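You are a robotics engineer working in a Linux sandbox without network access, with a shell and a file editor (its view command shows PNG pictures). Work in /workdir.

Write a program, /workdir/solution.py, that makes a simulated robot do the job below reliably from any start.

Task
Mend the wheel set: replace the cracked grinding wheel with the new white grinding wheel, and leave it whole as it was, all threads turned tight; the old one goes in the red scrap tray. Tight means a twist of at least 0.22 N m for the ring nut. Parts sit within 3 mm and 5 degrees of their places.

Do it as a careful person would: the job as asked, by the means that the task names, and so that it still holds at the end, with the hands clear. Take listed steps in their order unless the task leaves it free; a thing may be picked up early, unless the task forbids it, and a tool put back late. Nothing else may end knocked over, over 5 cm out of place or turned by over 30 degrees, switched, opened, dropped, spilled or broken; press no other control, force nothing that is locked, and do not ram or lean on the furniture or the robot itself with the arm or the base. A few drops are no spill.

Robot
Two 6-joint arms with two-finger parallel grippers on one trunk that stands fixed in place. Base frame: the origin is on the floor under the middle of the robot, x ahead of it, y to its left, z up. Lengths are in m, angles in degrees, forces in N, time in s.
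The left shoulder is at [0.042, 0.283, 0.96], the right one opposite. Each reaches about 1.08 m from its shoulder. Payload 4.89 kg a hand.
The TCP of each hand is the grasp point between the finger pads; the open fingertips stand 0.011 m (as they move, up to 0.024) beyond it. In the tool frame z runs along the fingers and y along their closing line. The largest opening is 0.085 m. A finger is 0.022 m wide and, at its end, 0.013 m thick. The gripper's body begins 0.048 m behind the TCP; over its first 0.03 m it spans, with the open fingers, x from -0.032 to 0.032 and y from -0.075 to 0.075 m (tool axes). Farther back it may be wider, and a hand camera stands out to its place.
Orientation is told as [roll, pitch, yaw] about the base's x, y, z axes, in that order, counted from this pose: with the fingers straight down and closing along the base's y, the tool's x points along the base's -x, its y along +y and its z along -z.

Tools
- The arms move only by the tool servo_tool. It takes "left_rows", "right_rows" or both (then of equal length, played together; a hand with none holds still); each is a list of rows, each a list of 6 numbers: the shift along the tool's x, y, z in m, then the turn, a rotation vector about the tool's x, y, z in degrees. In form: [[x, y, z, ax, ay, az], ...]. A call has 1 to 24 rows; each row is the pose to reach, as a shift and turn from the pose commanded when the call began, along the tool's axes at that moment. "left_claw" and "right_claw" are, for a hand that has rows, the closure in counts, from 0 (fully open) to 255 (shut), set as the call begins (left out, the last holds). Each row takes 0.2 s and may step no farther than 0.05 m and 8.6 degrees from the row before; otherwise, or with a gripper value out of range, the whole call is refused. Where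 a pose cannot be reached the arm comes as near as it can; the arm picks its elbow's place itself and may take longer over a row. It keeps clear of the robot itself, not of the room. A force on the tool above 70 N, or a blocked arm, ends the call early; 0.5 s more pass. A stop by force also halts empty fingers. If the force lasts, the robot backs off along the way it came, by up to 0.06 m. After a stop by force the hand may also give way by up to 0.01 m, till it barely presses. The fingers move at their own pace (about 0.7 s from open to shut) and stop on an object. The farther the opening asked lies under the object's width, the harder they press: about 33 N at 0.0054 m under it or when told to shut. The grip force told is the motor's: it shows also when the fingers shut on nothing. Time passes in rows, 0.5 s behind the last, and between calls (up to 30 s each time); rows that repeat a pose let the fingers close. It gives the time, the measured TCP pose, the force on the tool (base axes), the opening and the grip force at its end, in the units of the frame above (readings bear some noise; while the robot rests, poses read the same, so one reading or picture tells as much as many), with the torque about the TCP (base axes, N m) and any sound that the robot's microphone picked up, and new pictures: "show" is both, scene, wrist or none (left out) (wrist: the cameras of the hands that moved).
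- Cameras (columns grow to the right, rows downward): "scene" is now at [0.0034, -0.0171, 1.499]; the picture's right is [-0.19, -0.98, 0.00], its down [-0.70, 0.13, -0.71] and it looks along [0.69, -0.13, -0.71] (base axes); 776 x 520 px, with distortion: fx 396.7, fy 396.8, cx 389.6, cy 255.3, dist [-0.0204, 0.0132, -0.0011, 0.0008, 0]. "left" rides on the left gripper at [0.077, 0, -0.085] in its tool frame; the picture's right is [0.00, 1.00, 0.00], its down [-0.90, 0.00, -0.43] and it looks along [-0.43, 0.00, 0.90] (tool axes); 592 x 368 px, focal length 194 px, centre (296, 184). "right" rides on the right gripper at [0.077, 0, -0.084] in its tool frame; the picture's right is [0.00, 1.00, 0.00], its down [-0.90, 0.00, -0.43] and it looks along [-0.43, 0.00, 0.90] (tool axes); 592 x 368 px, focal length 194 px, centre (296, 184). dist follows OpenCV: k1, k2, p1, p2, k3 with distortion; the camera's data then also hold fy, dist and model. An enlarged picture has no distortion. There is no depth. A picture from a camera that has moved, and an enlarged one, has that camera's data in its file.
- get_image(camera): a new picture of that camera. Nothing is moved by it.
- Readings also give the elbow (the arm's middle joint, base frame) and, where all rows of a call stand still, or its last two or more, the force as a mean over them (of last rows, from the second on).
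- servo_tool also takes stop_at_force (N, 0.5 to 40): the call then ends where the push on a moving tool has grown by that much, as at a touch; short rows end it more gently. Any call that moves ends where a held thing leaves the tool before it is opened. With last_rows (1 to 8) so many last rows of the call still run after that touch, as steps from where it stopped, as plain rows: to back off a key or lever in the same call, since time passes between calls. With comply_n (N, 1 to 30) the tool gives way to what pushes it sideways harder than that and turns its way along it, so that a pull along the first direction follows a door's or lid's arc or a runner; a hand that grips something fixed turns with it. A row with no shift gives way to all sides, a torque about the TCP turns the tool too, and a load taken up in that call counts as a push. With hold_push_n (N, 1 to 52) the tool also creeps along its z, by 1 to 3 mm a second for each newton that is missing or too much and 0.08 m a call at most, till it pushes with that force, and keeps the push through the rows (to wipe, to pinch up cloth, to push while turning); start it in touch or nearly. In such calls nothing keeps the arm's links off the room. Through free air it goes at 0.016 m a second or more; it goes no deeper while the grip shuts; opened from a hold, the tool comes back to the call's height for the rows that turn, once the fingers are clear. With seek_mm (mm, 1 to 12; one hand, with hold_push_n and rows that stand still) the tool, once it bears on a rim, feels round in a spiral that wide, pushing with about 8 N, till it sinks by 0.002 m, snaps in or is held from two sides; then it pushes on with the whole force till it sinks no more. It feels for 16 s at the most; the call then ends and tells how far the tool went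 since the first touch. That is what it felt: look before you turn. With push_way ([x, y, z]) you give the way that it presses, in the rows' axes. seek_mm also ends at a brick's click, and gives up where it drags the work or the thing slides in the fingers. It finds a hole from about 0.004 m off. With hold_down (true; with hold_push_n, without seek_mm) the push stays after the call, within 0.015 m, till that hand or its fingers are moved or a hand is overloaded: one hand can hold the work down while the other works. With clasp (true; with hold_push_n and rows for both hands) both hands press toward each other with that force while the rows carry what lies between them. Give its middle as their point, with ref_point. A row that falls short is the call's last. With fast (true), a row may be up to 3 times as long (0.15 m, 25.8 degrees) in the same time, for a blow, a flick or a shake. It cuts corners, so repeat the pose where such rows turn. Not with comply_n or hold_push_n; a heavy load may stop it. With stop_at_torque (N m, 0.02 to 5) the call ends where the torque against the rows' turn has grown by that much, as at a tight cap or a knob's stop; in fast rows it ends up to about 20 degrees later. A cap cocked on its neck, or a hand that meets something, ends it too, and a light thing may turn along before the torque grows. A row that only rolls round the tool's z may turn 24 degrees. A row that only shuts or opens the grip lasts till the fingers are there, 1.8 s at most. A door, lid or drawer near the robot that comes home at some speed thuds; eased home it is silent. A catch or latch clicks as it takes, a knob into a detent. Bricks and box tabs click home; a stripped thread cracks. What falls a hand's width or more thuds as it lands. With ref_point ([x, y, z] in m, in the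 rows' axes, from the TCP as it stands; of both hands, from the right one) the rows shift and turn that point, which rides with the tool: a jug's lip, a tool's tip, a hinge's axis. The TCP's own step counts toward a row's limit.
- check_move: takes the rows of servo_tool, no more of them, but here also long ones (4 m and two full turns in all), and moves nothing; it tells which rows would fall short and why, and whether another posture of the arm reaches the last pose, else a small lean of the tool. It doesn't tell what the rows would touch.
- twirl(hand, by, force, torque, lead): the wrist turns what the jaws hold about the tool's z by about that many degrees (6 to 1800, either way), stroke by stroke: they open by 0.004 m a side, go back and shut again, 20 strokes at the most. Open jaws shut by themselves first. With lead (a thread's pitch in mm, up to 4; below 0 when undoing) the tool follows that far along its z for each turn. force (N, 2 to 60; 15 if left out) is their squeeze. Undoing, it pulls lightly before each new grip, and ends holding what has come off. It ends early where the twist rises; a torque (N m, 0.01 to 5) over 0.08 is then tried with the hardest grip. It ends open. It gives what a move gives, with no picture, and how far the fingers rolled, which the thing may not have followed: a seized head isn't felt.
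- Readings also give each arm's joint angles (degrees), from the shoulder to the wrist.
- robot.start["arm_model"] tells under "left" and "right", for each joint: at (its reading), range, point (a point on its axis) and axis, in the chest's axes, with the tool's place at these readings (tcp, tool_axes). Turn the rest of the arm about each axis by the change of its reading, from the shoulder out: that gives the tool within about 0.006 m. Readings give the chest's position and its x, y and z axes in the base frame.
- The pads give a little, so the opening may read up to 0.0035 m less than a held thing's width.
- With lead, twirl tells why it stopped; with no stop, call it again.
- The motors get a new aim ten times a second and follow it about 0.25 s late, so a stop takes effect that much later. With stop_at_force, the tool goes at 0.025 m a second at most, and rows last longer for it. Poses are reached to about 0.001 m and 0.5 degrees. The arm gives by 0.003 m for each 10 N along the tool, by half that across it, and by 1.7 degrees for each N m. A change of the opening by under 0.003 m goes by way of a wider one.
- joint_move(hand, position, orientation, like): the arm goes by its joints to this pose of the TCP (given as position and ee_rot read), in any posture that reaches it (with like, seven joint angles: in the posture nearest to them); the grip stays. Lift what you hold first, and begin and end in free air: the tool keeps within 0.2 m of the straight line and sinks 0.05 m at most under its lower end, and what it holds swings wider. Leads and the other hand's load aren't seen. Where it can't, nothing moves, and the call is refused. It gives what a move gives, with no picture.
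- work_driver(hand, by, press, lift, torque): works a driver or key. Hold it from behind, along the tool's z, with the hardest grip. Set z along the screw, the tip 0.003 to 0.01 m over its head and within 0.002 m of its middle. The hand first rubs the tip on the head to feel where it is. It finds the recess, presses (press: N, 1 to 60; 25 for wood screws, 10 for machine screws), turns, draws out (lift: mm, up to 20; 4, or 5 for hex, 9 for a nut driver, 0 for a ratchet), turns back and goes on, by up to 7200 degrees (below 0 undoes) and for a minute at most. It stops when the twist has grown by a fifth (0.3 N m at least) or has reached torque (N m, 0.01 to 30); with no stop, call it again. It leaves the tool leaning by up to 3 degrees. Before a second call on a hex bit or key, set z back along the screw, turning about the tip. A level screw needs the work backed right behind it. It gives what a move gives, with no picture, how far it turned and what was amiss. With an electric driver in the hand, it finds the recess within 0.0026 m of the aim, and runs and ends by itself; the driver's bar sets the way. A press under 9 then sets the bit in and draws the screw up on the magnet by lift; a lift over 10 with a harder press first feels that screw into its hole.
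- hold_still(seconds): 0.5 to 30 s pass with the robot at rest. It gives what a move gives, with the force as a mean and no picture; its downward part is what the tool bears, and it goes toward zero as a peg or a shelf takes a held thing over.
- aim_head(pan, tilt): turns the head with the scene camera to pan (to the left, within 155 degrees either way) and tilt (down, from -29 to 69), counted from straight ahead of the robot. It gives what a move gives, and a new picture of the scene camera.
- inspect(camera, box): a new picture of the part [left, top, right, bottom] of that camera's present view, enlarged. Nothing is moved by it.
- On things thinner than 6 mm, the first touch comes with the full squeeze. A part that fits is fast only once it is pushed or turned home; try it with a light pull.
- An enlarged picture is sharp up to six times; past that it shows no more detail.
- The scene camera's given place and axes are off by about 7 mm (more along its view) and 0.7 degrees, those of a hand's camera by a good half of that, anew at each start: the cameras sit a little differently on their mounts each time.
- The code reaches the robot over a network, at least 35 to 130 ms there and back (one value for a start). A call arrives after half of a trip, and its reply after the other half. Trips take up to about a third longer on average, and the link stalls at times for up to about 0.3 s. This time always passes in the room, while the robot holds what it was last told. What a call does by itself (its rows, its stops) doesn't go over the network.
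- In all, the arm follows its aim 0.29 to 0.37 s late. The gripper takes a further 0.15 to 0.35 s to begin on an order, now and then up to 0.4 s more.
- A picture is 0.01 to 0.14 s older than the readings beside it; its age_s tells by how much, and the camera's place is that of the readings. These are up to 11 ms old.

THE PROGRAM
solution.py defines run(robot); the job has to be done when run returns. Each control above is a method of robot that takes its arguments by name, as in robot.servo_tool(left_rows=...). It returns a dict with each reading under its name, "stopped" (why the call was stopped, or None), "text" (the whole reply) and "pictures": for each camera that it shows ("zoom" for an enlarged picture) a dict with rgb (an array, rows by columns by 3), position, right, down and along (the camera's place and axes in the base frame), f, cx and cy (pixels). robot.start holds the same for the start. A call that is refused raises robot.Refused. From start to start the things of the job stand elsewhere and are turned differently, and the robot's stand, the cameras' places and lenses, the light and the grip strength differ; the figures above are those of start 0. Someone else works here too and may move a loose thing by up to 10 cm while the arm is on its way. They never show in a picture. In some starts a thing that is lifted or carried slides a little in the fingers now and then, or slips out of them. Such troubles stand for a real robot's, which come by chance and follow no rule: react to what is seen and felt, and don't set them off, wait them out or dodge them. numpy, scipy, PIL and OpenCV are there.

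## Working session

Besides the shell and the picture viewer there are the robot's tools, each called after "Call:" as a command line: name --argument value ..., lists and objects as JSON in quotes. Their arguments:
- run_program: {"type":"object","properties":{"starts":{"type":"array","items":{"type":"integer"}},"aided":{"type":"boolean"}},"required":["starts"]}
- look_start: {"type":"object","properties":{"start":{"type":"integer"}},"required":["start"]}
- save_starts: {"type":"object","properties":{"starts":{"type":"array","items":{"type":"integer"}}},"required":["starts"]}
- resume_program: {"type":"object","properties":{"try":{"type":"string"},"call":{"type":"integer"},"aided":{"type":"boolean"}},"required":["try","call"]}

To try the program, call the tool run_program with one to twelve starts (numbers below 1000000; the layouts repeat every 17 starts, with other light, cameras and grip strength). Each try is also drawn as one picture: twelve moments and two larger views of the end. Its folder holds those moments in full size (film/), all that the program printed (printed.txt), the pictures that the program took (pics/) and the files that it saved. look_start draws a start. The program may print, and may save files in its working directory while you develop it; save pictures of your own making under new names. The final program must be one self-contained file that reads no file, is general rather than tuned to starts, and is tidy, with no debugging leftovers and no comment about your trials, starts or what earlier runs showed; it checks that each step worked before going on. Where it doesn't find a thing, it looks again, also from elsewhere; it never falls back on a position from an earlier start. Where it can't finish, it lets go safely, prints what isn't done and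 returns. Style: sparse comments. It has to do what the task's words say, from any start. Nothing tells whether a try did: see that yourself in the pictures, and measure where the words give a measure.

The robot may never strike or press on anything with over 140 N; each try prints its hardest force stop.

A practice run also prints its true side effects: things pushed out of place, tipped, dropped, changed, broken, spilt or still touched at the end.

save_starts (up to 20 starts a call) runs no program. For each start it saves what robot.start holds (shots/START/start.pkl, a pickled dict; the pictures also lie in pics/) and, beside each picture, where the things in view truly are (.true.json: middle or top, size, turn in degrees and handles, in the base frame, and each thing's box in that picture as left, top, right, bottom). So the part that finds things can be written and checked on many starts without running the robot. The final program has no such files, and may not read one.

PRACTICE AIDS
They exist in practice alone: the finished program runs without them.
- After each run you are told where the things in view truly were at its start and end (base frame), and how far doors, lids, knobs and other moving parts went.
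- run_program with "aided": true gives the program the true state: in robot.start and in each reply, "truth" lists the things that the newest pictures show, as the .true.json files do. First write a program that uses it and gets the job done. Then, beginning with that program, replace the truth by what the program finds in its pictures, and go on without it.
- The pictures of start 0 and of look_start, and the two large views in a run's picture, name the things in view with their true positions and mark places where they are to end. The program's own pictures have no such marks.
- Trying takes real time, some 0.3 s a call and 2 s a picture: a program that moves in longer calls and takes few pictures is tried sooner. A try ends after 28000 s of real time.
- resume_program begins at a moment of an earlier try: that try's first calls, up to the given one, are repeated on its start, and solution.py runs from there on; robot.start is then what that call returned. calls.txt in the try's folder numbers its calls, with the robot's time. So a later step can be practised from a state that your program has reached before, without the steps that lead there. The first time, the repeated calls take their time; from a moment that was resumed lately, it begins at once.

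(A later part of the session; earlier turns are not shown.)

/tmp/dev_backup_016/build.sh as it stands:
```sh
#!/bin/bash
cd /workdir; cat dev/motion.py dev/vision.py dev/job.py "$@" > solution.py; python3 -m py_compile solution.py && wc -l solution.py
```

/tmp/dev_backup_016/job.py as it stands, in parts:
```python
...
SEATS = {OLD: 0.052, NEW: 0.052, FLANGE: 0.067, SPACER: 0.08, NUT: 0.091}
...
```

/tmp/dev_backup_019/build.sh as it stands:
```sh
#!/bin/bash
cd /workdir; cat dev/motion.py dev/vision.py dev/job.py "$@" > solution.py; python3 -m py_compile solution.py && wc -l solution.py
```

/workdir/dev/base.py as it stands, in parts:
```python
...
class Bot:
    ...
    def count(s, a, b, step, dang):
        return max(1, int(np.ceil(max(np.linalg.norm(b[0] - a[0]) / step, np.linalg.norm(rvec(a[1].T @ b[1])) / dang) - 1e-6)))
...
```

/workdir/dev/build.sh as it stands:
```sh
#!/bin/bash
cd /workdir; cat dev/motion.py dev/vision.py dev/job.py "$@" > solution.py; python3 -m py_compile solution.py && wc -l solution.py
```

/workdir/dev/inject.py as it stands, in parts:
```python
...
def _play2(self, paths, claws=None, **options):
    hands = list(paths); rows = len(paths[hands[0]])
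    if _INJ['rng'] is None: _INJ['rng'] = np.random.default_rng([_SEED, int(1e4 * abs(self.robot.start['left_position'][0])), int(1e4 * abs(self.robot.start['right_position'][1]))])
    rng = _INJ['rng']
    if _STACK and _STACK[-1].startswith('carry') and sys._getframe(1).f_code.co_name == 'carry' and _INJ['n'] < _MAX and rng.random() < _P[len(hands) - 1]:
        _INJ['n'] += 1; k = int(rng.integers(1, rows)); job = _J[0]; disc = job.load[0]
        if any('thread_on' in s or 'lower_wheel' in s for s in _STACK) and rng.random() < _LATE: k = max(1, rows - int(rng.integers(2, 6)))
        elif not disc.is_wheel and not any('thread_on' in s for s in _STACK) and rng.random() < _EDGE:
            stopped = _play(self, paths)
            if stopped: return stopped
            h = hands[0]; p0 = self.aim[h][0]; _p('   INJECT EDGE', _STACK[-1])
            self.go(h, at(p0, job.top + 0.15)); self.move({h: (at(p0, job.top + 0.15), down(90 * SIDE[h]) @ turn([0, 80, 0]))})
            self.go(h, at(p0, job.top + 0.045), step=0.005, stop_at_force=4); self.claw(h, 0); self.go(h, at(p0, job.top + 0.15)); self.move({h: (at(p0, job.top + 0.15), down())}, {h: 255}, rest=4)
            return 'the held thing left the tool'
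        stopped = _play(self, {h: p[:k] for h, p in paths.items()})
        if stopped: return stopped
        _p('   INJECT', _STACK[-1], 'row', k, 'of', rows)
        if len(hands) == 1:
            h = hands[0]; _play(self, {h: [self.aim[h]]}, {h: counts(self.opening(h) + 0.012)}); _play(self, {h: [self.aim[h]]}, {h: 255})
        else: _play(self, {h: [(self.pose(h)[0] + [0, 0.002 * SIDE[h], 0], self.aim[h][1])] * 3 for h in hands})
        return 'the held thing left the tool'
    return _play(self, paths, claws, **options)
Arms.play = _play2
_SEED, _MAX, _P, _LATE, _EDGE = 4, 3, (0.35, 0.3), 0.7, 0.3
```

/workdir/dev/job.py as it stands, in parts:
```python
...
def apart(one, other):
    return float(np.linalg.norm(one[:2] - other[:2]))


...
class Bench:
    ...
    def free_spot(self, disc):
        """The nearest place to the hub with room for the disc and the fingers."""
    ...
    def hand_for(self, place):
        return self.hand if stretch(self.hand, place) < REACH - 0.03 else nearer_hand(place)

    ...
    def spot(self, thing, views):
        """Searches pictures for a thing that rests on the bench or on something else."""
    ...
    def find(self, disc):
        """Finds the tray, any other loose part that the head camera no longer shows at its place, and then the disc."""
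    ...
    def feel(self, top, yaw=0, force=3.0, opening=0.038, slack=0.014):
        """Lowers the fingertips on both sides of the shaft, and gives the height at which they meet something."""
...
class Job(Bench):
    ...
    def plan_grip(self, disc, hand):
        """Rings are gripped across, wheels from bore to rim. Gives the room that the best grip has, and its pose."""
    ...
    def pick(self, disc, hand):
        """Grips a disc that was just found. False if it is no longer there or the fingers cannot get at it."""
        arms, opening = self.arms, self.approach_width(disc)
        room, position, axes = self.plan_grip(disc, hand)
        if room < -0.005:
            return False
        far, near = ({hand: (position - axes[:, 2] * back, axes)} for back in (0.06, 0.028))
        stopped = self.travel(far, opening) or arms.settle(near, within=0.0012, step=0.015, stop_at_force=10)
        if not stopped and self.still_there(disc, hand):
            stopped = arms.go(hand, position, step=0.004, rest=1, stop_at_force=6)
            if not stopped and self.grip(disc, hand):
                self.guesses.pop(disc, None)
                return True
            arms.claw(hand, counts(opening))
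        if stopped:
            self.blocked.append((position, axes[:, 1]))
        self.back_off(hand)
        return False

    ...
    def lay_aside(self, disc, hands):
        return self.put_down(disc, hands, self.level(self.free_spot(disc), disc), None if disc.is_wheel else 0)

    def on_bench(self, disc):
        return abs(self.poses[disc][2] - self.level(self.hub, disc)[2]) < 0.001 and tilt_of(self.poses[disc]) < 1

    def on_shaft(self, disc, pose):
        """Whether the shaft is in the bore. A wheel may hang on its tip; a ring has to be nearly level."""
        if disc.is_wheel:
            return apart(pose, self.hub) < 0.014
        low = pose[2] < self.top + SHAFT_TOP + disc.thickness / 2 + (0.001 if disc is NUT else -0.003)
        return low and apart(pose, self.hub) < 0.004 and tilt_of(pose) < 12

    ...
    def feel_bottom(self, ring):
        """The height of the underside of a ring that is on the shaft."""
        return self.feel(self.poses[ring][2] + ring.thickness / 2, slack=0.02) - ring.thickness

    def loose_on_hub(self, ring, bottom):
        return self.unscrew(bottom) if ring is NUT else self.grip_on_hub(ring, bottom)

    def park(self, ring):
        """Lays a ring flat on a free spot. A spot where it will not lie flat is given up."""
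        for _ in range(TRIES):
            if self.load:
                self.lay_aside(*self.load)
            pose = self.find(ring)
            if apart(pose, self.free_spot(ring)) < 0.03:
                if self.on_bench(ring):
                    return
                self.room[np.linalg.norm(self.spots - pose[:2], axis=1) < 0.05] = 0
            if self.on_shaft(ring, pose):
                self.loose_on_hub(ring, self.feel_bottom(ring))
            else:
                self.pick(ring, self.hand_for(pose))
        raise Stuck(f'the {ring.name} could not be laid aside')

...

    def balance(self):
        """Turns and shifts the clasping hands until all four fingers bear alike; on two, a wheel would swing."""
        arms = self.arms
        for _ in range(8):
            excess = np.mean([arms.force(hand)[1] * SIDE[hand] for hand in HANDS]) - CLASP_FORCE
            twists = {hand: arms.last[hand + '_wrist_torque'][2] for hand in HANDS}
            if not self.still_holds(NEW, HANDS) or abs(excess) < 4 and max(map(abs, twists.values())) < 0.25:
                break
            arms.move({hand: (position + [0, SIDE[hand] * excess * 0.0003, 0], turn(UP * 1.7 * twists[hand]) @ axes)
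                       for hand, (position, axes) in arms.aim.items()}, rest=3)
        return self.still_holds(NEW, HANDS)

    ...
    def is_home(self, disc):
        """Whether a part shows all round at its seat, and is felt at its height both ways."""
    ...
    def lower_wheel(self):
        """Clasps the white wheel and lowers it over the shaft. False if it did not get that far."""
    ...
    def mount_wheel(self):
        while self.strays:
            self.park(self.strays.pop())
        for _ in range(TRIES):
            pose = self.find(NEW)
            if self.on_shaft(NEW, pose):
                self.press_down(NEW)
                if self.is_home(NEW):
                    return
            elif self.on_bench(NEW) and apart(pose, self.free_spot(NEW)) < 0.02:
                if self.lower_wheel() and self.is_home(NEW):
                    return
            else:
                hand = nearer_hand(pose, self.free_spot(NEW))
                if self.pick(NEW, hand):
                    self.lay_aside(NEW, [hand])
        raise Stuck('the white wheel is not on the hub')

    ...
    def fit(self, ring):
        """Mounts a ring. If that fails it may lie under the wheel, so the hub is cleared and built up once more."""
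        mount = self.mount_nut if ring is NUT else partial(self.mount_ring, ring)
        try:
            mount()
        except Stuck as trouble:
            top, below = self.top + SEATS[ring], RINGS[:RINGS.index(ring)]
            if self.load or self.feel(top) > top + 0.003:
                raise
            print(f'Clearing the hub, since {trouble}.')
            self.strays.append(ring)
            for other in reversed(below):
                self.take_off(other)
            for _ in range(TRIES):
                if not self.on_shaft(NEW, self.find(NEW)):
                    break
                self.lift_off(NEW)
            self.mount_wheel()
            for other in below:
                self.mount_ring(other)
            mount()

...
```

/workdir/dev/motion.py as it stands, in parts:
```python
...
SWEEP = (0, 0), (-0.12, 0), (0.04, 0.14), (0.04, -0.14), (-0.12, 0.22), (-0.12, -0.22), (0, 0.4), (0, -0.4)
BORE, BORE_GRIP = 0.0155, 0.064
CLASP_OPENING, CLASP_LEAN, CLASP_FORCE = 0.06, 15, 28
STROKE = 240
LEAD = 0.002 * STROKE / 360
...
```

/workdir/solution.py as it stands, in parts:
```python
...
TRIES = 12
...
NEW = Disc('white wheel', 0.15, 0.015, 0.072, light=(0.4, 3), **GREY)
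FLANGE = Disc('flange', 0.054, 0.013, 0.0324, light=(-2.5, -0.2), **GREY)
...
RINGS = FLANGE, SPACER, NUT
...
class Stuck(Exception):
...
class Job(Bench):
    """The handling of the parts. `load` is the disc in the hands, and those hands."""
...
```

View /tmp/m.png

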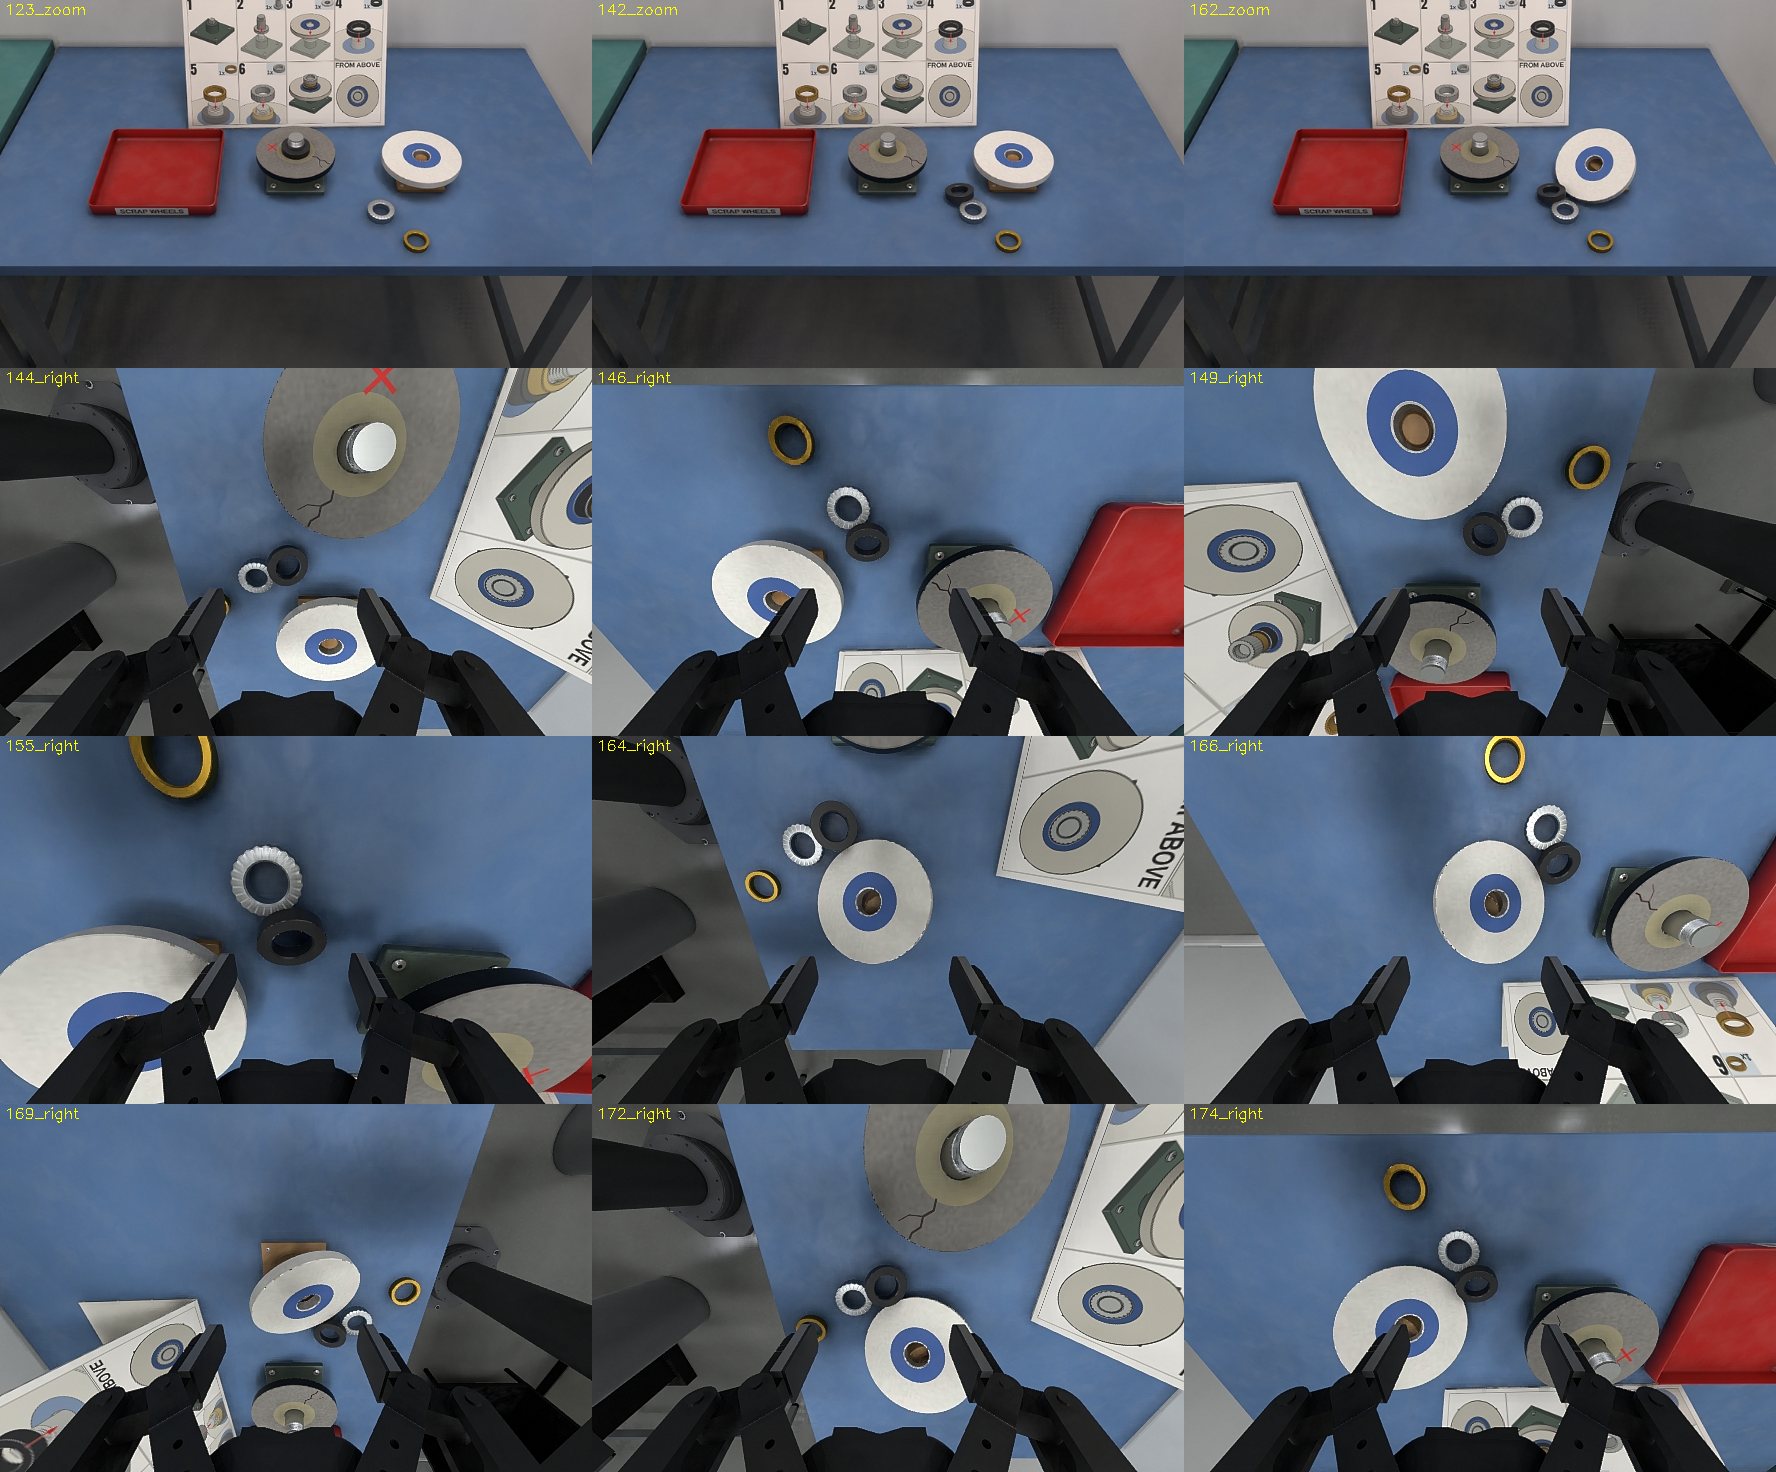

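```bash
cd /workdir; dev/build.sh dev/harness.py; cat >> solution.py <<'EOF'
_park = Job.park
def _park2(self, ring):
    global TRIES
    if ring is FLANGE: TRIES = 2; self.scrap_wheel = None
    _park(self, ring)
Job.park = _park2
def _stop(self): raise Stuck('practice stop')
Job.scrap_wheel = _stop
_VERBOSE |= {'pick'}
EOF
```

```text
1395 solution.py
```

Call:
run_program --starts '[121]' --aided true

```text
start 121: the program ran to its end; ended at 533 s after 215 calls; force stops 0; side effects: none; picture: runs/031_start121/film.png
truly, at the start (base frame, m): wheel hub middle [0.818, -0.02, 0.791], turned -90.0 degrees; white grinding wheel middle [0.818, -0.26, 0.767], turned -90.0 degrees; wheel flange middle [0.818, -0.02, 0.793], turned -90.0 degrees; spacer ring middle [0.818, -0.02, 0.805], turned -90.0 degrees; ring nut middle [0.818, -0.02, 0.819], turned -90.0 degrees; cracked grinding wheel middle [0.818, -0.02, 0.779], turned -90.0 degrees; wheel scrap top [0.818, 0.24, 0.724], turned -90.0 degrees; red scrap tray middle [0.818, 0.24, 0.735], turned -90.0 degrees
truly, at the end (base frame, m): wheel hub middle [0.818, -0.02, 0.791], turned -87.0 degrees; white grinding wheel middle [0.809, -0.234, 0.766], turned -98.0 degrees; wheel flange middle [0.818, -0.02, 0.793], turned -87.0 degrees; spacer ring middle [0.818, -0.02, 0.805], turned -87.0 degrees; ring nut middle [0.777, -0.159, 0.744], turned -139.0 degrees; cracked grinding wheel middle [0.818, -0.02, 0.779], turned -87.0 degrees; wheel scrap top [0.818, 0.24, 0.724], turned -90.0 degrees
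The ring nut has slipped from the grip.
Stopped: the ring nut could not be laid aside. Not done: take off the ring nut, take off the spacer ring, take off the flange, scrap the cracked wheel, fit the white wheel, fit the flange, fit the spacer ring, fit the ring nut, check the tray.
calls 215 pics 83 time 533.0
```

```bash
cd /workdir; cp dev/solution_030.py solution.py; awk '/take_off flange/{p=1} p' runs/031_start121/trace.txt | grep -v -E "fit_edges|pic " | sed 's/^ *//' | cut -c1-170 | head -80
```

```text
(no output)
```

```bash
cd /workdir; awk '/take_off ring nut/{p=1} p' runs/031_start121/trace.txt | grep -v -E "fit_edges|search scrap" | sed 's/^ *//' | cut -c1-170 | head -130; tail -12 runs/031_start121/trace.txt | cut -c1-170
```

```text
take_off ring nut
unscrew 0.8108
TRUTH ring nut [0.818, -0.02, 0.822] 30.0 0
TRUTH ring nut [0.818, -0.02, 0.826] 30.0 0
nut_is_free 
=> nut_is_free False 
nut_is_free 
TRUTH ring nut [0.818, -0.019, 0.829] -90.0 1
TRUTH ring nut [0.818, -0.02, 0.827] -90.0 1
=> nut_is_free True 
=> unscrew True 
park ring nut
free_spot ring nut
=> free_spot [0.709, -0.1745] 
put_down ring nut (right) [0.709, -0.1745, 0.7273] t0.0 0
carry ring nut (right) [0.709, -0.1745, 0.7273] t0.0 0
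TRUTH ring nut [0.817, -0.018, 0.837] -90.0 1
c66 t150 r [0.8178, -0.0189, 0.852] y120 F[-1.0, -0.0, -2.0] Tz0.03 g37 w0.0500 
TRUTH ring nut [0.794, -0.168, 0.745] -102.0 90
c67 t153 r [0.7531, -0.1131, 0.8016] y48 F[0.0, 0.0, -0.0] Tz0.01 g31 w0.0000 in row 14 (right hand): the held thing left the tool; the commanded
=> carry False 
c68 t154 r [0.7527, -0.112, 0.8317] y48 F[1.0, -0.0, 0.0] Tz0.00 g31 w0.0000 
c69 t156 r [0.7534, -0.1118, 0.8713] y48 F[0.0, -0.0, -0.0] Tz0.00 g31 w0.0000 
=> put_down False 
find ring nut
pic 15 scene
pic 16 scene
nudge white wheel ([0.8163, -0.2567, 0.7675] t0.2, 0.8444) err [-1.7, 4.3, 0.5] tilt 0
locate ring nut
pic 17 right
pic 18 right
search ring nut ([0.7931, -0.1685, 0.7443] t88.5, 0.7316) err [-0.9, -0.5, 0.3] tilt 90
pic 19 right
search ring nut ([0.7935, -0.168, 0.744] t88.3, 0.7388) err [-0.5, 0.0, 0.0] tilt 90
pic 20 right
pic 21 right
search ring nut ([0.7946, -0.1658, 0.7439] t89.0, 0.6742) err [0.6, 2.2, -0.1] tilt 90
pic 22 right
search ring nut ([0.7948, -0.1665, 0.7438] t90.0, 0.6463) err [0.8, 1.5, -0.2] tilt 90
=> locate [0.7948, -0.1665, 0.7438] t90.0 err [0.8, 1.5, -0.2] tilt 90 [0.7948, -0.1665, 0.7438] t90.0
free_spot ring nut
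=> free_spot [0.709, -0.1745] 
pick ring nut right
plan_grip ring nut right
=> plan_grip (-0.0036, [0.7948, -0.1665, 0.7592], .) 
c86 t202 r [0.7947, -0.1659, 0.8713] y-10 F[-0.0, 0.0, -0.0] Tz-0.02 g0 w0.0722 
c87 t205 r [0.7953, -0.1653, 0.8201] y-10 F[0.0, -0.0, -0.0] Tz-0.01 g0 w0.0722 
c88 t206 r [0.7955, -0.1664, 0.819] y-10 F[0.0, 0.0, 0.0] Tz-0.01 g0 w0.0722 
c89 t209 r [0.795, -0.167, 0.7896] y-10 F[-2.0, 0.0, 7.0] Tz-0.13 g2 w0.0729 
TRUTH white grinding wheel [0.818, -0.26, 0.769] -91.0 4
c90 t210 r [0.7948, -0.1669, 0.7882] y-10 F[-2.0, 0.0, 7.0] Tz-0.07 g2 w0.0731 
still_there ring nut right
pic 23 right
nudge ring nut ([0.7945, -0.1672, 0.7438] t90.0, 0.6616) err [0.5, 0.8, -0.2] tilt 90
=> still_there True 
TRUTH white grinding wheel [0.81, -0.235, 0.767] -99.0 33
TRUTH ring nut [0.784, -0.157, 0.744] -132.0 90
c92 t212 r [0.7943, -0.1668, 0.7653] y-10 F[-1.0, 1.0, 2.0] Tz-0.06 g0 w0.0737 in row 7 (right hand): the force on the tool changed by as much as 
c93 t213 r [0.7943, -0.1668, 0.7655] y-10 F[-0.0, 2.0, 1.0] Tz-0.03 g0 w0.0728 
c94 t214 r [0.7943, -0.1671, 0.7943] y-10 F[-0.0, 0.0, -1.0] Tz0.01 g0 w0.0725 
c95 t216 r [0.7939, -0.1662, 0.8693] y-10 F[-0.0, -0.0, 0.0] Tz-0.03 g0 w0.0725 
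=> pick False 
find ring nut
pic 24 scene
pic 25 scene
nudge white wheel ([0.8164, -0.2486, 0.7675] t0.2, 0.2735) err [7.4, -14.6, 1.5] tilt 32
locate white wheel
pic 26 right
pic 27 right
search white wheel ([0.8101, -0.2334, 0.7657] t32.1, 0.8205) err [1.1, 0.6, -0.3] tilt 32
pic 28 right
search white wheel ([0.8096, -0.2334, 0.7659] t31.7, 0.8027) err [0.6, 0.6, -0.1] tilt 32
=> locate [0.81, -0.233, 0.766] t32.1 err [1.0, 1.0, -0.0] tilt 32 [0.81, -0.233, 0.766] t32.1
locate ring nut
pic 29 right
pic 30 right
search ring nut ([0.7856, -0.1563, 0.7505] t80.5, 0.6722) err [2.6, -0.3, 6.5] tilt 90
pic 31 right
search ring nut ([0.7848, -0.154, 0.744] t89.1, 0.7237) err [1.8, 2.0, 0.0] tilt 90
=> locate [0.7848, -0.154, 0.744] t89.1 err [1.8, 2.0, 0.0] tilt 90 [0.7848, -0.154, 0.744] t89.1
free_spot ring nut
=> free_spot [0.684, -0.1745] 
pick ring nut right
plan_grip ring nut right
=> plan_grip (-0.0092, [0.7848, -0.154, 0.7595], .) 
=> pick False 
find ring nut
pic 32 scene
pic 33 scene
nudge white wheel ([0.808, -0.2304, 0.766] t32.1, 0.8044) err [-1.0, 3.6, -0.0] tilt 32
locate ring nut
pic 34 right
pic 35 right
search ring nut ([0.7828, -0.1562, 0.7472] t87.1, 0.6815) err [-0.2, -0.2, 3.2] tilt 90
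pic 36 right
search ring nut ([0.7853, -0.1547, 0.7442] t87.8, 0.7195) err [2.3, 1.3, 0.2] tilt 90
=> locate [0.7853, -0.1547, 0.7442] t87.8 err [2.3, 1.3, 0.2] tilt 90 [0.7853, -0.1547, 0.7442] t87.8
free_spot ring nut
=> free_spot [0.684, -0.1745] 
pick ring nut right
plan_grip ring nut right
=> plan_grip (-0.0100, [0.7853, -0.1547, 0.7597], .) 
=> pick False 
find ring nut
pic 37 scene
pic 38 scene
nudge white wheel ([0.808, -0.2305, 0.766] t32.1, 0.8048) err [-1.0, 3.5, -0.0] tilt 32
locate ring nut
pic 39 right
pic 40 right
search ring nut ([0.7835, -0.157, 0.7456] t85.1, 0.6843) err [0.5, -1.0, 1.6] tilt 90
pic 41 right
search ring nut ([0.7845, -0.1543, 0.7439] t89.5, 0.7092) err [1.5, 1.7, -0.1] tilt 90
=> locate [0.7845, -0.1543, 0.7439] t89.5 err [1.5, 1.7, -0.1] tilt 90 [0.7845, -0.1543, 0.7439] t89.5
free_spot ring nut
=> free_spot [0.684, -0.1745] 
pick ring nut right
plan_grip ring nut right
=> plan_grip (-0.0091, [0.7845, -0.1543, 0.7593], .) 
=> pick False 
find ring nut
pic 42 scene
pic 43 scene
nudge white wheel ([0.8081, -0.2307, 0.766] t32.1, 0.8049) err [-0.9, 3.3, -0.0] tilt 32
locate ring nut
pic 44 right
pic 45 right
search ring nut ([0.7853, -0.1548, 0.7447] t86.8, 0.6877) err [2.3, 1.2, 0.7] tilt 90
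pic 46 right
search ring nut ([0.7829, -0.1592, 0.7443] t85.3, 0.5793) err [-0.1, -3.2, 0.3] tilt 90
         c205 t516 r [0.7759, -0.1577, 0.8204] y-60 F[0.0, 0.0, -0.0] Tz-0.02 g0 w0.0726 
         c206 t519 r [0.7768, -0.1568, 0.7893] y-60 F[0.0, -0.0, -0.0] Tz-0.02 g0 w0.0726 
         c207 t520 r [0.7769, -0.157, 0.7882] y-60 F[-0.0, 0.0, 0.0] Tz-0.01 g0 w0.0726 
      still_there ring nut right
           pic 82 right
           nudge ring nut ([0.7797, -0.1537, 0.7447] t80.7, 0.5769) err [-3.3, 2.3, 0.7] tilt 90
        => still_there True 
         c209 t523 r [0.7767, -0.158, 0.7593] y-60 F[0.0, 1.0, 0.0] Tz-0.01 g0 w0.0726 
         TRUTH ring nut [0.777, -0.159, 0.744] -139.0 90
         c210 t525 r [0.7761, -0.1571, 0.7598] y-60 F[0.0, -0.0, 0.0] Tz-0.04 g38 w0.0505 
      => pick True 
   c211 t526 r [0.7761, -0.1571, 0.7598] y-60 F[0.0, 0.0, 0.0] Tz-0.01 g37 w0.0505 in row 3 (right hand): the force on the tool changed by as much as 
```

```bash
cd /workdir; python3 - <<'EOF'
def edit(path, pairs):
    s=open(path).read()
    for old,new in pairs:
        assert s.count(old)==1, (s.count(old), old)
        s=s.replace(old,new)
    open(path,'w').write(s)
s=open('dev/job.py').read()
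a=s.index('    def park(self, ring):'); b=s.index('    def balance(self):')
edit('dev/job.py', [
(s[a:b], '''    def park(self, ring, least_room=CRAMPED):
        """Lays a ring flat on a free spot. A spot where it will not lie flat is given up."""
        for _ in range(TRIES):
            pose = self.find(ring)
            if apart(pose, self.free_spot(ring)) < 0.03:
                if self.on_bench(ring):
                    return
                self.room[np.linalg.norm(self.spots - pose[:2], axis=1) < 0.05] = 0
            if self.on_shaft(ring, pose):
                self.loose_on_hub(ring, self.feel_bottom(ring))
            elif self.plan_grip(ring, self.hand_for(pose))[0] < least_room:
                break
            else:
                self.pick(ring, self.hand_for(pose))
            if self.load:
                self.lay_aside(*self.load)
        raise Stuck(f'the {ring.name} could not be laid aside')

    def is_off_shaft(self, ring):
        seat = self.top + SEATS[ring]
        return self.feel(seat) < seat + 0.003

    def take_off(self, ring):
        """Lays a ring aside. One that falls out of sight or close to a wheel is left until the wheels have been moved:
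        the white one tips off its stand at a touch."""
        if self.loose_on_hub(ring, self.top + SEATS[ring]):
            self.lay_aside(*self.load)
        try:
            self.park(ring, ROOMY)
        except Stuck:
            if not self.is_off_shaft(ring):
                raise
            print(f'The {ring.name} is left for later.')
            self.strays.append(ring)

'''),
("        if room < -0.005:\n", "        if room < CRAMPED:\n"),
('''        while self.strays:
            self.park(self.strays.pop())
        for _ in range(TRIES):
''','''        for _ in range(TRIES):
'''),
('''                if self.lower_wheel() and self.is_home(NEW):
''','''                if self.strays:
                    with suppress(Stuck):
                        self.park(self.strays.pop())
                elif self.lower_wheel() and self.is_home(NEW):
'''),
('''            top, below = self.top + SEATS[ring], RINGS[:RINGS.index(ring)]
            if self.load or self.feel(top) > top + 0.003:
                raise
            print(f'Clearing the hub, since {trouble}.')
''','''            if not self.is_off_shaft(ring):
                raise
            print(f'Clearing the hub, since {trouble}.')
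            below = RINGS[:RINGS.index(ring)]
'''),
])
edit('dev/motion.py', [("BORE, BORE_GRIP = 0.0155, 0.064\n", "BORE, BORE_GRIP = 0.0155, 0.064\nROOMY, CRAMPED = 0.003, -0.005\n")])
edit('dev/inject.py', [
("        elif not disc.is_wheel and not any('thread_on' in s for s in _STACK) and rng.random() < _EDGE:",
 "        elif _MID and not disc.is_wheel: k = max(1, int(rows * rng.uniform(*_MID)))\n        elif not disc.is_wheel and not any('thread_on' in s for s in _STACK) and rng.random() < _EDGE:"),
("_INJ['n'] < _MAX and rng.random() < _P[len(hands) - 1]:", "_INJ['n'] < _MAX and rng.random() < _P[len(hands) - 1] and not (_MID and _J[0].load[0].is_wheel):"),
("_SEED, _MAX, _P, _LATE, _EDGE = 4, 3, (0.35, 0.3), 0.7, 0.3", "_SEED, _MAX, _P, _LATE, _EDGE, _MID = 5, 2, (0.7, 0.0), 0.0, 0.0, (0.2, 0.6)"),
])
EOF
dev/build.sh; python3 dev/lint.py; awk 'length>120' solution.py; dev/build.sh dev/harness.py dev/inject.py
```

```text
1337 solution.py
undefined []
unused globals [None, 'run', '_']
unused attrs {'yellow'}
sag {'poses'}
outline {'ups'}
1434 solution.py
```

Call:
run_program --starts '[121,112,113,117,118,119,122,123,78,79,73,70]' --aided true

```text
start 121: the program ran to its end; ended at 994 s after 475 calls; force stops 0; side effects: none; picture: runs/032_start121/film.png
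truly, at the start (base frame, m): wheel hub middle [0.818, -0.02, 0.791], turned -90.0 degrees; white grinding wheel middle [0.818, -0.26, 0.767], turned -90.0 degrees; wheel flange middle [0.818, -0.02, 0.793], turned -90.0 degrees; spacer ring middle [0.818, -0.02, 0.805], turned -90.0 degrees; ring nut middle [0.818, -0.02, 0.819], turned -90.0 degrees; cracked grinding wheel middle [0.818, -0.02, 0.779], turned -90.0 degrees; wheel scrap top [0.818, 0.24, 0.724], turned -90.0 degrees; red scrap tray middle [0.818, 0.24, 0.735], turned -90.0 degrees
truly, at the end (base frame, m): wheel hub middle [0.818, -0.02, 0.791], turned -93.0 degrees; white grinding wheel middle [0.818, -0.02, 0.779], turned -94.0 degrees; wheel flange middle [0.818, -0.02, 0.793], turned -90.0 degrees; spacer ring middle [0.818, -0.02, 0.805], turned -124.0 degrees; ring nut middle [0.818, -0.02, 0.819], turned -21.0 degrees; cracked grinding wheel middle [0.82, 0.237, 0.731], turned -87.0 degrees; wheel scrap top [0.818, 0.24, 0.724], turned -90.0 degrees
The spacer ring has slipped from the grip.
The spacer ring has slipped from the grip.
The spacer ring has slipped from the grip.
The white wheel is on, the ring nut is tight and the cracked wheel is in the tray.
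calls 475 pics 96 time 993.5

start 112: the program ran to its end; ended at 985 s after 473 calls; force stops 0; side effects: none; picture: runs/032_start112/film.png
truly, at the start (base frame, m): wheel hub middle [0.818, -0.02, 0.791], turned -90.0 degrees; white grinding wheel middle [0.818, -0.26, 0.767], turned -90.0 degrees; wheel flange middle [0.818, -0.02, 0.793], turned -90.0 degrees; spacer ring middle [0.818, -0.02, 0.805], turned -90.0 degrees; ring nut middle [0.818, -0.02, 0.819], turned -90.0 degrees; cracked grinding wheel middle [0.818, -0.02, 0.779], turned -90.0 degrees; wheel scrap top [0.818, 0.24, 0.724], turned -90.0 degrees; red scrap tray middle [0.818, 0.24, 0.735], turned -90.0 degrees
truly, at the end (base frame, m): wheel hub middle [0.818, -0.02, 0.791], turned -93.0 degrees; white grinding wheel middle [0.818, -0.02, 0.779], turned -94.0 degrees; wheel flange middle [0.818, -0.02, 0.793], turned -141.0 degrees; spacer ring middle [0.818, -0.02, 0.805], turned -110.0 degrees; ring nut middle [0.818, -0.02, 0.819], turned -34.0 degrees; cracked grinding wheel middle [0.817, 0.239, 0.731], turned -89.0 degrees; wheel scrap top [0.818, 0.24, 0.724], turned -90.0 degrees
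The spacer ring has slipped from the grip.
The flange has slipped from the grip.
The white wheel is on, the ring nut is tight and the cracked wheel is in the tray.
calls 473 pics 91 time 984.9

start 113: the program ran to its end; ended at 915 s after 428 calls; force stops 0; side effects: none; picture: runs/032_start113/film.png
truly, at the start (base frame, m): wheel hub middle [0.718, -0.07, 0.791], turned -90.0 degrees; white grinding wheel middle [0.718, -0.31, 0.767], turned -90.0 degrees; wheel flange middle [0.718, -0.07, 0.793], turned -90.0 degrees; spacer ring middle [0.718, -0.07, 0.805], turned -90.0 degrees; ring nut middle [0.718, -0.07, 0.819], turned -90.0 degrees; cracked grinding wheel middle [0.718, -0.07, 0.779], turned -90.0 degrees; wheel scrap top [0.718, 0.19, 0.724], turned -90.0 degrees; red scrap tray middle [0.718, 0.19, 0.735], turned -90.0 degrees
truly, at the end (base frame, m): wheel hub middle [0.718, -0.07, 0.791], turned -93.0 degrees; white grinding wheel middle [0.718, -0.07, 0.779], turned -93.0 degrees; wheel flange middle [0.718, -0.07, 0.793], turned -91.0 degrees; spacer ring middle [0.718, -0.07, 0.805], turned -166.0 degrees; ring nut middle [0.718, -0.07, 0.819], turned -108.0 degrees; cracked grinding wheel middle [0.713, 0.191, 0.731], turned -89.0 degrees; wheel scrap top [0.718, 0.19, 0.724], turned -90.0 degrees; red scrap tray middle [0.718, 0.19, 0.735], turned -90.0 degrees
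The ring nut has slipped from the grip.
The spacer ring has slipped from the grip.
The white wheel is on, the ring nut is tight and the cracked wheel is in the tray.
calls 428 pics 88 time 914.9

start 117: the program ran to its end; ended at 1000 s after 453 calls; force stops 0; side effects: none; picture: runs/032_start117/film.png
truly, at the start (base frame, m): wheel hub middle [0.768, -0.02, 0.791], turned -90.0 degrees; white grinding wheel middle [0.768, -0.26, 0.767], turned -90.0 degrees; wheel flange middle [0.768, -0.02, 0.793], turned -90.0 degrees; spacer ring middle [0.768, -0.02, 0.805], turned -90.0 degrees; ring nut middle [0.768, -0.02, 0.819], turned -90.0 degrees; cracked grinding wheel middle [0.768, -0.02, 0.779], turned -90.0 degrees; wheel scrap top [0.768, 0.24, 0.724], turned -90.0 degrees; red scrap tray middle [0.768, 0.24, 0.735], turned -90.0 degrees
truly, at the end (base frame, m): wheel hub middle [0.768, -0.02, 0.791], turned -93.0 degrees; white grinding wheel middle [0.768, -0.02, 0.779], turned -90.0 degrees; wheel flange middle [0.768, -0.02, 0.793], turned -89.0 degrees; spacer ring middle [0.768, -0.02, 0.805], turned -92.0 degrees; ring nut middle [0.768, -0.02, 0.819], turned 18.0 degrees; cracked grinding wheel middle [0.764, 0.236, 0.731], turned -87.0 degrees; wheel scrap top [0.768, 0.24, 0.724], turned -90.0 degrees; red scrap tray middle [0.768, 0.24, 0.735], turned -90.0 degrees
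The ring nut has slipped from the grip.
The ring nut has slipped from the grip.
The white wheel is on, the ring nut is tight and the cracked wheel is in the tray.
calls 453 pics 91 time 999.7

start 118: the program ran to its end; ended at 1042 s after 483 calls; force stops 0; side effects: none; picture: runs/032_start118/film.png
truly, at the start (base frame, m): wheel hub middle [0.868, -0.07, 0.791], turned -90.0 degrees; white grinding wheel middle [0.868, -0.31, 0.767], turned -90.0 degrees; wheel flange middle [0.868, -0.07, 0.793], turned -90.0 degrees; spacer ring middle [0.868, -0.07, 0.805], turned -90.0 degrees; ring nut middle [0.868, -0.07, 0.819], turned -90.0 degrees; cracked grinding wheel middle [0.868, -0.07, 0.779], turned -90.0 degrees; wheel scrap top [0.868, 0.19, 0.724], turned -90.0 degrees; red scrap tray middle [0.868, 0.19, 0.735], turned -90.0 degrees
truly, at the end (base frame, m): wheel hub middle [0.868, -0.07, 0.791], turned -93.0 degrees; white grinding wheel middle [0.868, -0.07, 0.779], turned -93.0 degrees; wheel flange middle [0.868, -0.07, 0.793], turned -89.0 degrees; spacer ring middle [0.868, -0.07, 0.805], turned -59.0 degrees; ring nut middle [0.868, -0.07, 0.819], turned -31.0 degrees; cracked grinding wheel middle [0.862, 0.19, 0.731], turned -88.0 degrees; wheel scrap top [0.868, 0.19, 0.724], turned -90.0 degrees
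The spacer ring has slipped from the grip.
The spacer ring has slipped from the grip.
The white wheel is on, the ring nut is tight and the cracked wheel is in the tray.
calls 483 pics 91 time 1041.7

start 119: the program ran to its end; ended at 11394 s after 4087 calls; force stops 0; side effects: wheel nut on the floor; picture: runs/032_start119/film.png
truly, at the start (base frame, m): wheel hub middle [0.818, -0.07, 0.791], turned -90.0 degrees; white grinding wheel middle [0.818, -0.31, 0.767], turned -90.0 degrees; wheel flange middle [0.818, -0.07, 0.793], turned -90.0 degrees; spacer ring middle [0.818, -0.07, 0.805], turned -90.0 degrees; ring nut middle [0.818, -0.07, 0.819], turned -90.0 degrees; cracked grinding wheel middle [0.818, -0.07, 0.779], turned -90.0 degrees; wheel scrap top [0.818, 0.19, 0.724], turned -90.0 degrees; red scrap tray middle [0.818, 0.19, 0.735], turned -90.0 degrees
truly, at the end (base frame, m): wheel hub middle [0.818, -0.07, 0.791], turned -90.0 degrees; white grinding wheel middle [0.818, -0.07, 0.779], turned -90.0 degrees; wheel flange middle [0.818, -0.07, 0.793], turned -75.0 degrees; spacer ring middle [0.818, -0.07, 0.805], turned -114.0 degrees; ring nut middle [-0.199, -0.556, 0.025], turned -117.0 degrees; cracked grinding wheel middle [0.815, 0.19, 0.731], turned -89.0 degrees; wheel scrap top [0.818, 0.19, 0.724], turned -90.0 degrees
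The ring nut has slipped from the grip.
The ring nut is left for later.
The spacer ring has slipped from the grip.
The ring nut is not where it was seen.
The ring nut is not where it was seen.
Clearing the hub, since the ring nut is not to be found.
The spacer ring has slipped from the grip.
The ring nut is not where it was seen.
The ring nut is not where it was seen.
Stopped: the ring nut is not to be found. Not done: fit the ring nut, check the tray.
calls 4087 pics 968 time 11394.3

start 122: the program ran to its end; ended at 1146 s after 548 calls; force stops 0; side effects: none; picture: runs/032_start122/film.png
truly, at the start (base frame, m): wheel hub middle [0.868, -0.07, 0.791], turned -90.0 degrees; white grinding wheel middle [0.868, -0.31, 0.767], turned -90.0 degrees; wheel flange middle [0.868, -0.07, 0.793], turned -90.0 degrees; spacer ring middle [0.868, -0.07, 0.805], turned -90.0 degrees; ring nut middle [0.868, -0.07, 0.819], turned -90.0 degrees; cracked grinding wheel middle [0.868, -0.07, 0.779], turned -90.0 degrees; wheel scrap top [0.868, 0.19, 0.724], turned -90.0 degrees
truly, at the end (base frame, m): wheel hub middle [0.868, -0.07, 0.791], turned -93.0 degrees; white grinding wheel middle [0.868, -0.07, 0.779], turned -90.0 degrees; wheel flange middle [0.868, -0.07, 0.793], turned -138.0 degrees; spacer ring middle [0.868, -0.07, 0.805], turned -88.0 degrees; ring nut middle [0.868, -0.07, 0.819], turned 32.0 degrees; cracked grinding wheel middle [0.864, 0.185, 0.731], turned -88.0 degrees; wheel scrap top [0.868, 0.19, 0.724], turned -90.0 degrees
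The ring nut has slipped from the grip.
The flange has slipped from the grip.
The cracked wheel has slipped from the grip.
The white wheel has slipped from the grip.
The white wheel has slipped from the grip.
The white wheel is on, the ring nut is tight and the cracked wheel is in the tray.
calls 548 pics 109 time 1146.1

start 123: the program ran to its end; ended at 1003 s after 442 calls; force stops 0; side effects: none; picture: runs/032_start123/film.png
truly, at the start (base frame, m): wheel hub middle [0.718, -0.02, 0.791], turned -90.0 degrees; white grinding wheel middle [0.718, -0.26, 0.767], turned -90.0 degrees; wheel flange middle [0.718, -0.02, 0.793], turned -90.0 degrees; spacer ring middle [0.718, -0.02, 0.805], turned -90.0 degrees; ring nut middle [0.718, -0.02, 0.819], turned -90.0 degrees; cracked grinding wheel middle [0.718, -0.02, 0.779], turned -90.0 degrees; wheel scrap top [0.718, 0.24, 0.724], turned -90.0 degrees; red scrap tray middle [0.718, 0.24, 0.735], turned -90.0 degrees
truly, at the end (base frame, m): wheel hub middle [0.718, -0.02, 0.791], turned -93.0 degrees; white grinding wheel middle [0.718, -0.02, 0.779], turned -92.0 degrees; wheel flange middle [0.718, -0.02, 0.793], turned -65.0 degrees; spacer ring middle [0.718, -0.02, 0.805], turned -67.0 degrees; ring nut middle [0.718, -0.02, 0.819], turned -28.0 degrees; cracked grinding wheel middle [0.711, 0.239, 0.731], turned -87.0 degrees; wheel scrap top [0.718, 0.24, 0.724], turned -90.0 degrees; red scrap tray middle [0.718, 0.24, 0.735], turned -90.0 degrees
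The flange has slipped from the grip.
The flange has slipped from the grip.
The spacer ring is not where it was seen.
The white wheel is on, the ring nut is tight and the cracked wheel is in the tray.
calls 442 pics 98 time 1002.9

start 78: the program ran to its end; ended at 1403 s after 562 calls; force stops 0; side effects: none; picture: runs/032_start78/film.png
truly, at the start (base frame, m): wheel hub middle [0.818, -0.02, 0.791], turned -90.0 degrees; white grinding wheel middle [0.818, -0.26, 0.767], turned -90.0 degrees; wheel flange middle [0.818, -0.02, 0.793], turned -90.0 degrees; spacer ring middle [0.818, -0.02, 0.805], turned -90.0 degrees; ring nut middle [0.818, -0.02, 0.819], turned -90.0 degrees; cracked grinding wheel middle [0.818, -0.02, 0.779], turned -90.0 degrees; wheel scrap top [0.818, 0.24, 0.724], turned -90.0 degrees; red scrap tray middle [0.818, 0.24, 0.735], turned -90.0 degrees
truly, at the end (base frame, m): wheel hub middle [0.818, -0.02, 0.791], turned -90.0 degrees; white grinding wheel middle [0.683, -0.09, 0.735], turned -89.0 degrees; wheel flange middle [0.769, -0.149, 0.726], turned -84.0 degrees; spacer ring middle [0.689, -0.248, 0.725], turned -128.0 degrees; ring nut middle [0.713, -0.182, 0.727], turned 151.0 degrees; cracked grinding wheel middle [0.813, 0.238, 0.731], turned -88.0 degrees; wheel scrap top [0.818, 0.24, 0.724], turned -90.0 degrees
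The spacer ring has slipped from the grip.
The spacer ring has slipped from the grip.
The flange has slipped from the grip.
The flange is left for later.
The white wheel has slipped from the grip.
The white wheel has slipped from the grip.
The white wheel has slipped from the grip.
Stopped: the white wheel is not on the hub. Not done: fit the white wheel, fit the flange, fit the spacer ring, fit the ring nut, check the tray.
calls 562 pics 163 time 1402.7

start 79: the program ran to its end; ended at 1047 s after 483 calls; force stops 0; side effects: none; picture: runs/032_start79/film.png
truly, at the start (base frame, m): wheel hub middle [0.718, -0.07, 0.791], turned -90.0 degrees; white grinding wheel middle [0.718, -0.31, 0.767], turned -90.0 degrees; wheel flange middle [0.718, -0.07, 0.793], turned -90.0 degrees; spacer ring middle [0.718, -0.07, 0.805], turned -90.0 degrees; ring nut middle [0.718, -0.07, 0.819], turned -90.0 degrees; cracked grinding wheel middle [0.718, -0.07, 0.779], turned -90.0 degrees; wheel scrap top [0.718, 0.19, 0.724], turned -90.0 degrees; red scrap tray middle [0.718, 0.19, 0.735], turned -90.0 degrees
truly, at the end (base frame, m): wheel hub middle [0.718, -0.07, 0.791], turned -93.0 degrees; white grinding wheel middle [0.718, -0.07, 0.779], turned -105.0 degrees; wheel flange middle [0.718, -0.07, 0.793], turned -91.0 degrees; spacer ring middle [0.718, -0.07, 0.805], turned -107.0 degrees; ring nut middle [0.718, -0.07, 0.819], turned -140.0 degrees; cracked grinding wheel middle [0.712, 0.188, 0.731], turned -89.0 degrees; wheel scrap top [0.718, 0.19, 0.724], turned -90.0 degrees; red scrap tray middle [0.718, 0.19, 0.735], turned -90.0 degrees
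The ring nut has slipped from the grip.
The spacer ring has slipped from the grip.
The white wheel has slipped from the grip.
The ring nut has slipped from the grip.
The white wheel is on, the ring nut is tight and the cracked wheel is in the tray.
calls 483 pics 104 time 1046.5

start 73: the program ran to its end; ended at 1001 s after 449 calls; force stops 0; side effects: none; picture: runs/032_start73/film.png
truly, at the start (base frame, m): wheel hub middle [0.768, -0.12, 0.791], turned -90.0 degrees; white grinding wheel middle [0.768, -0.36, 0.767], turned -90.0 degrees; wheel flange middle [0.768, -0.12, 0.793], turned -90.0 degrees; spacer ring middle [0.768, -0.12, 0.805], turned -90.0 degrees; ring nut middle [0.768, -0.12, 0.819], turned -90.0 degrees; cracked grinding wheel middle [0.768, -0.12, 0.779], turned -90.0 degrees; wheel scrap top [0.768, 0.14, 0.724], turned -90.0 degrees; red scrap tray middle [0.768, 0.14, 0.735], turned -90.0 degrees
truly, at the end (base frame, m): wheel hub middle [0.768, -0.12, 0.791], turned -93.0 degrees; white grinding wheel middle [0.768, -0.12, 0.779], turned -91.0 degrees; wheel flange middle [0.768, -0.12, 0.793], turned -94.0 degrees; spacer ring middle [0.768, -0.12, 0.805], turned -98.0 degrees; ring nut middle [0.768, -0.12, 0.819], turned -11.0 degrees; cracked grinding wheel middle [0.769, 0.136, 0.731], turned -92.0 degrees; wheel scrap top [0.768, 0.14, 0.724], turned -90.0 degrees
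The ring nut has slipped from the grip.
The ring nut has slipped from the grip.
The white wheel is on, the ring nut is tight and the cracked wheel is in the tray.
calls 449 pics 94 time 1000.5

start 70: the program ran to its end; ended at 994 s after 485 calls; force stops 0; side effects: none; picture: runs/032_start70/film.png
truly, at the start (base frame, m): wheel hub middle [0.818, -0.02, 0.791], turned -90.0 degrees; white grinding wheel middle [0.818, -0.26, 0.767], turned -90.0 degrees; wheel flange middle [0.818, -0.02, 0.793], turned -90.0 degrees; spacer ring middle [0.818, -0.02, 0.805], turned -90.0 degrees; ring nut middle [0.818, -0.02, 0.819], turned -90.0 degrees; cracked grinding wheel middle [0.818, -0.02, 0.779], turned -90.0 degrees; wheel scrap top [0.818, 0.24, 0.724], turned -90.0 degrees; red scrap tray middle [0.818, 0.24, 0.735], turned -90.0 degrees
truly, at the end (base frame, m): wheel hub middle [0.818, -0.02, 0.791], turned -93.0 degrees; white grinding wheel middle [0.818, -0.02, 0.779], turned -94.0 degrees; wheel flange middle [0.818, -0.02, 0.793], turned -86.0 degrees; spacer ring middle [0.818, -0.02, 0.805], turned -90.0 degrees; ring nut middle [0.818, -0.02, 0.819], turned -9.0 degrees; cracked grinding wheel middle [0.819, 0.237, 0.731], turned -88.0 degrees; wheel scrap top [0.818, 0.24, 0.724], turned -90.0 degrees
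The ring nut has slipped from the grip.
The ring nut has slipped from the grip.
The white wheel is on, the ring nut is tight and the cracked wheel is in the tray.
calls 485 pics 91 time 993.6
```

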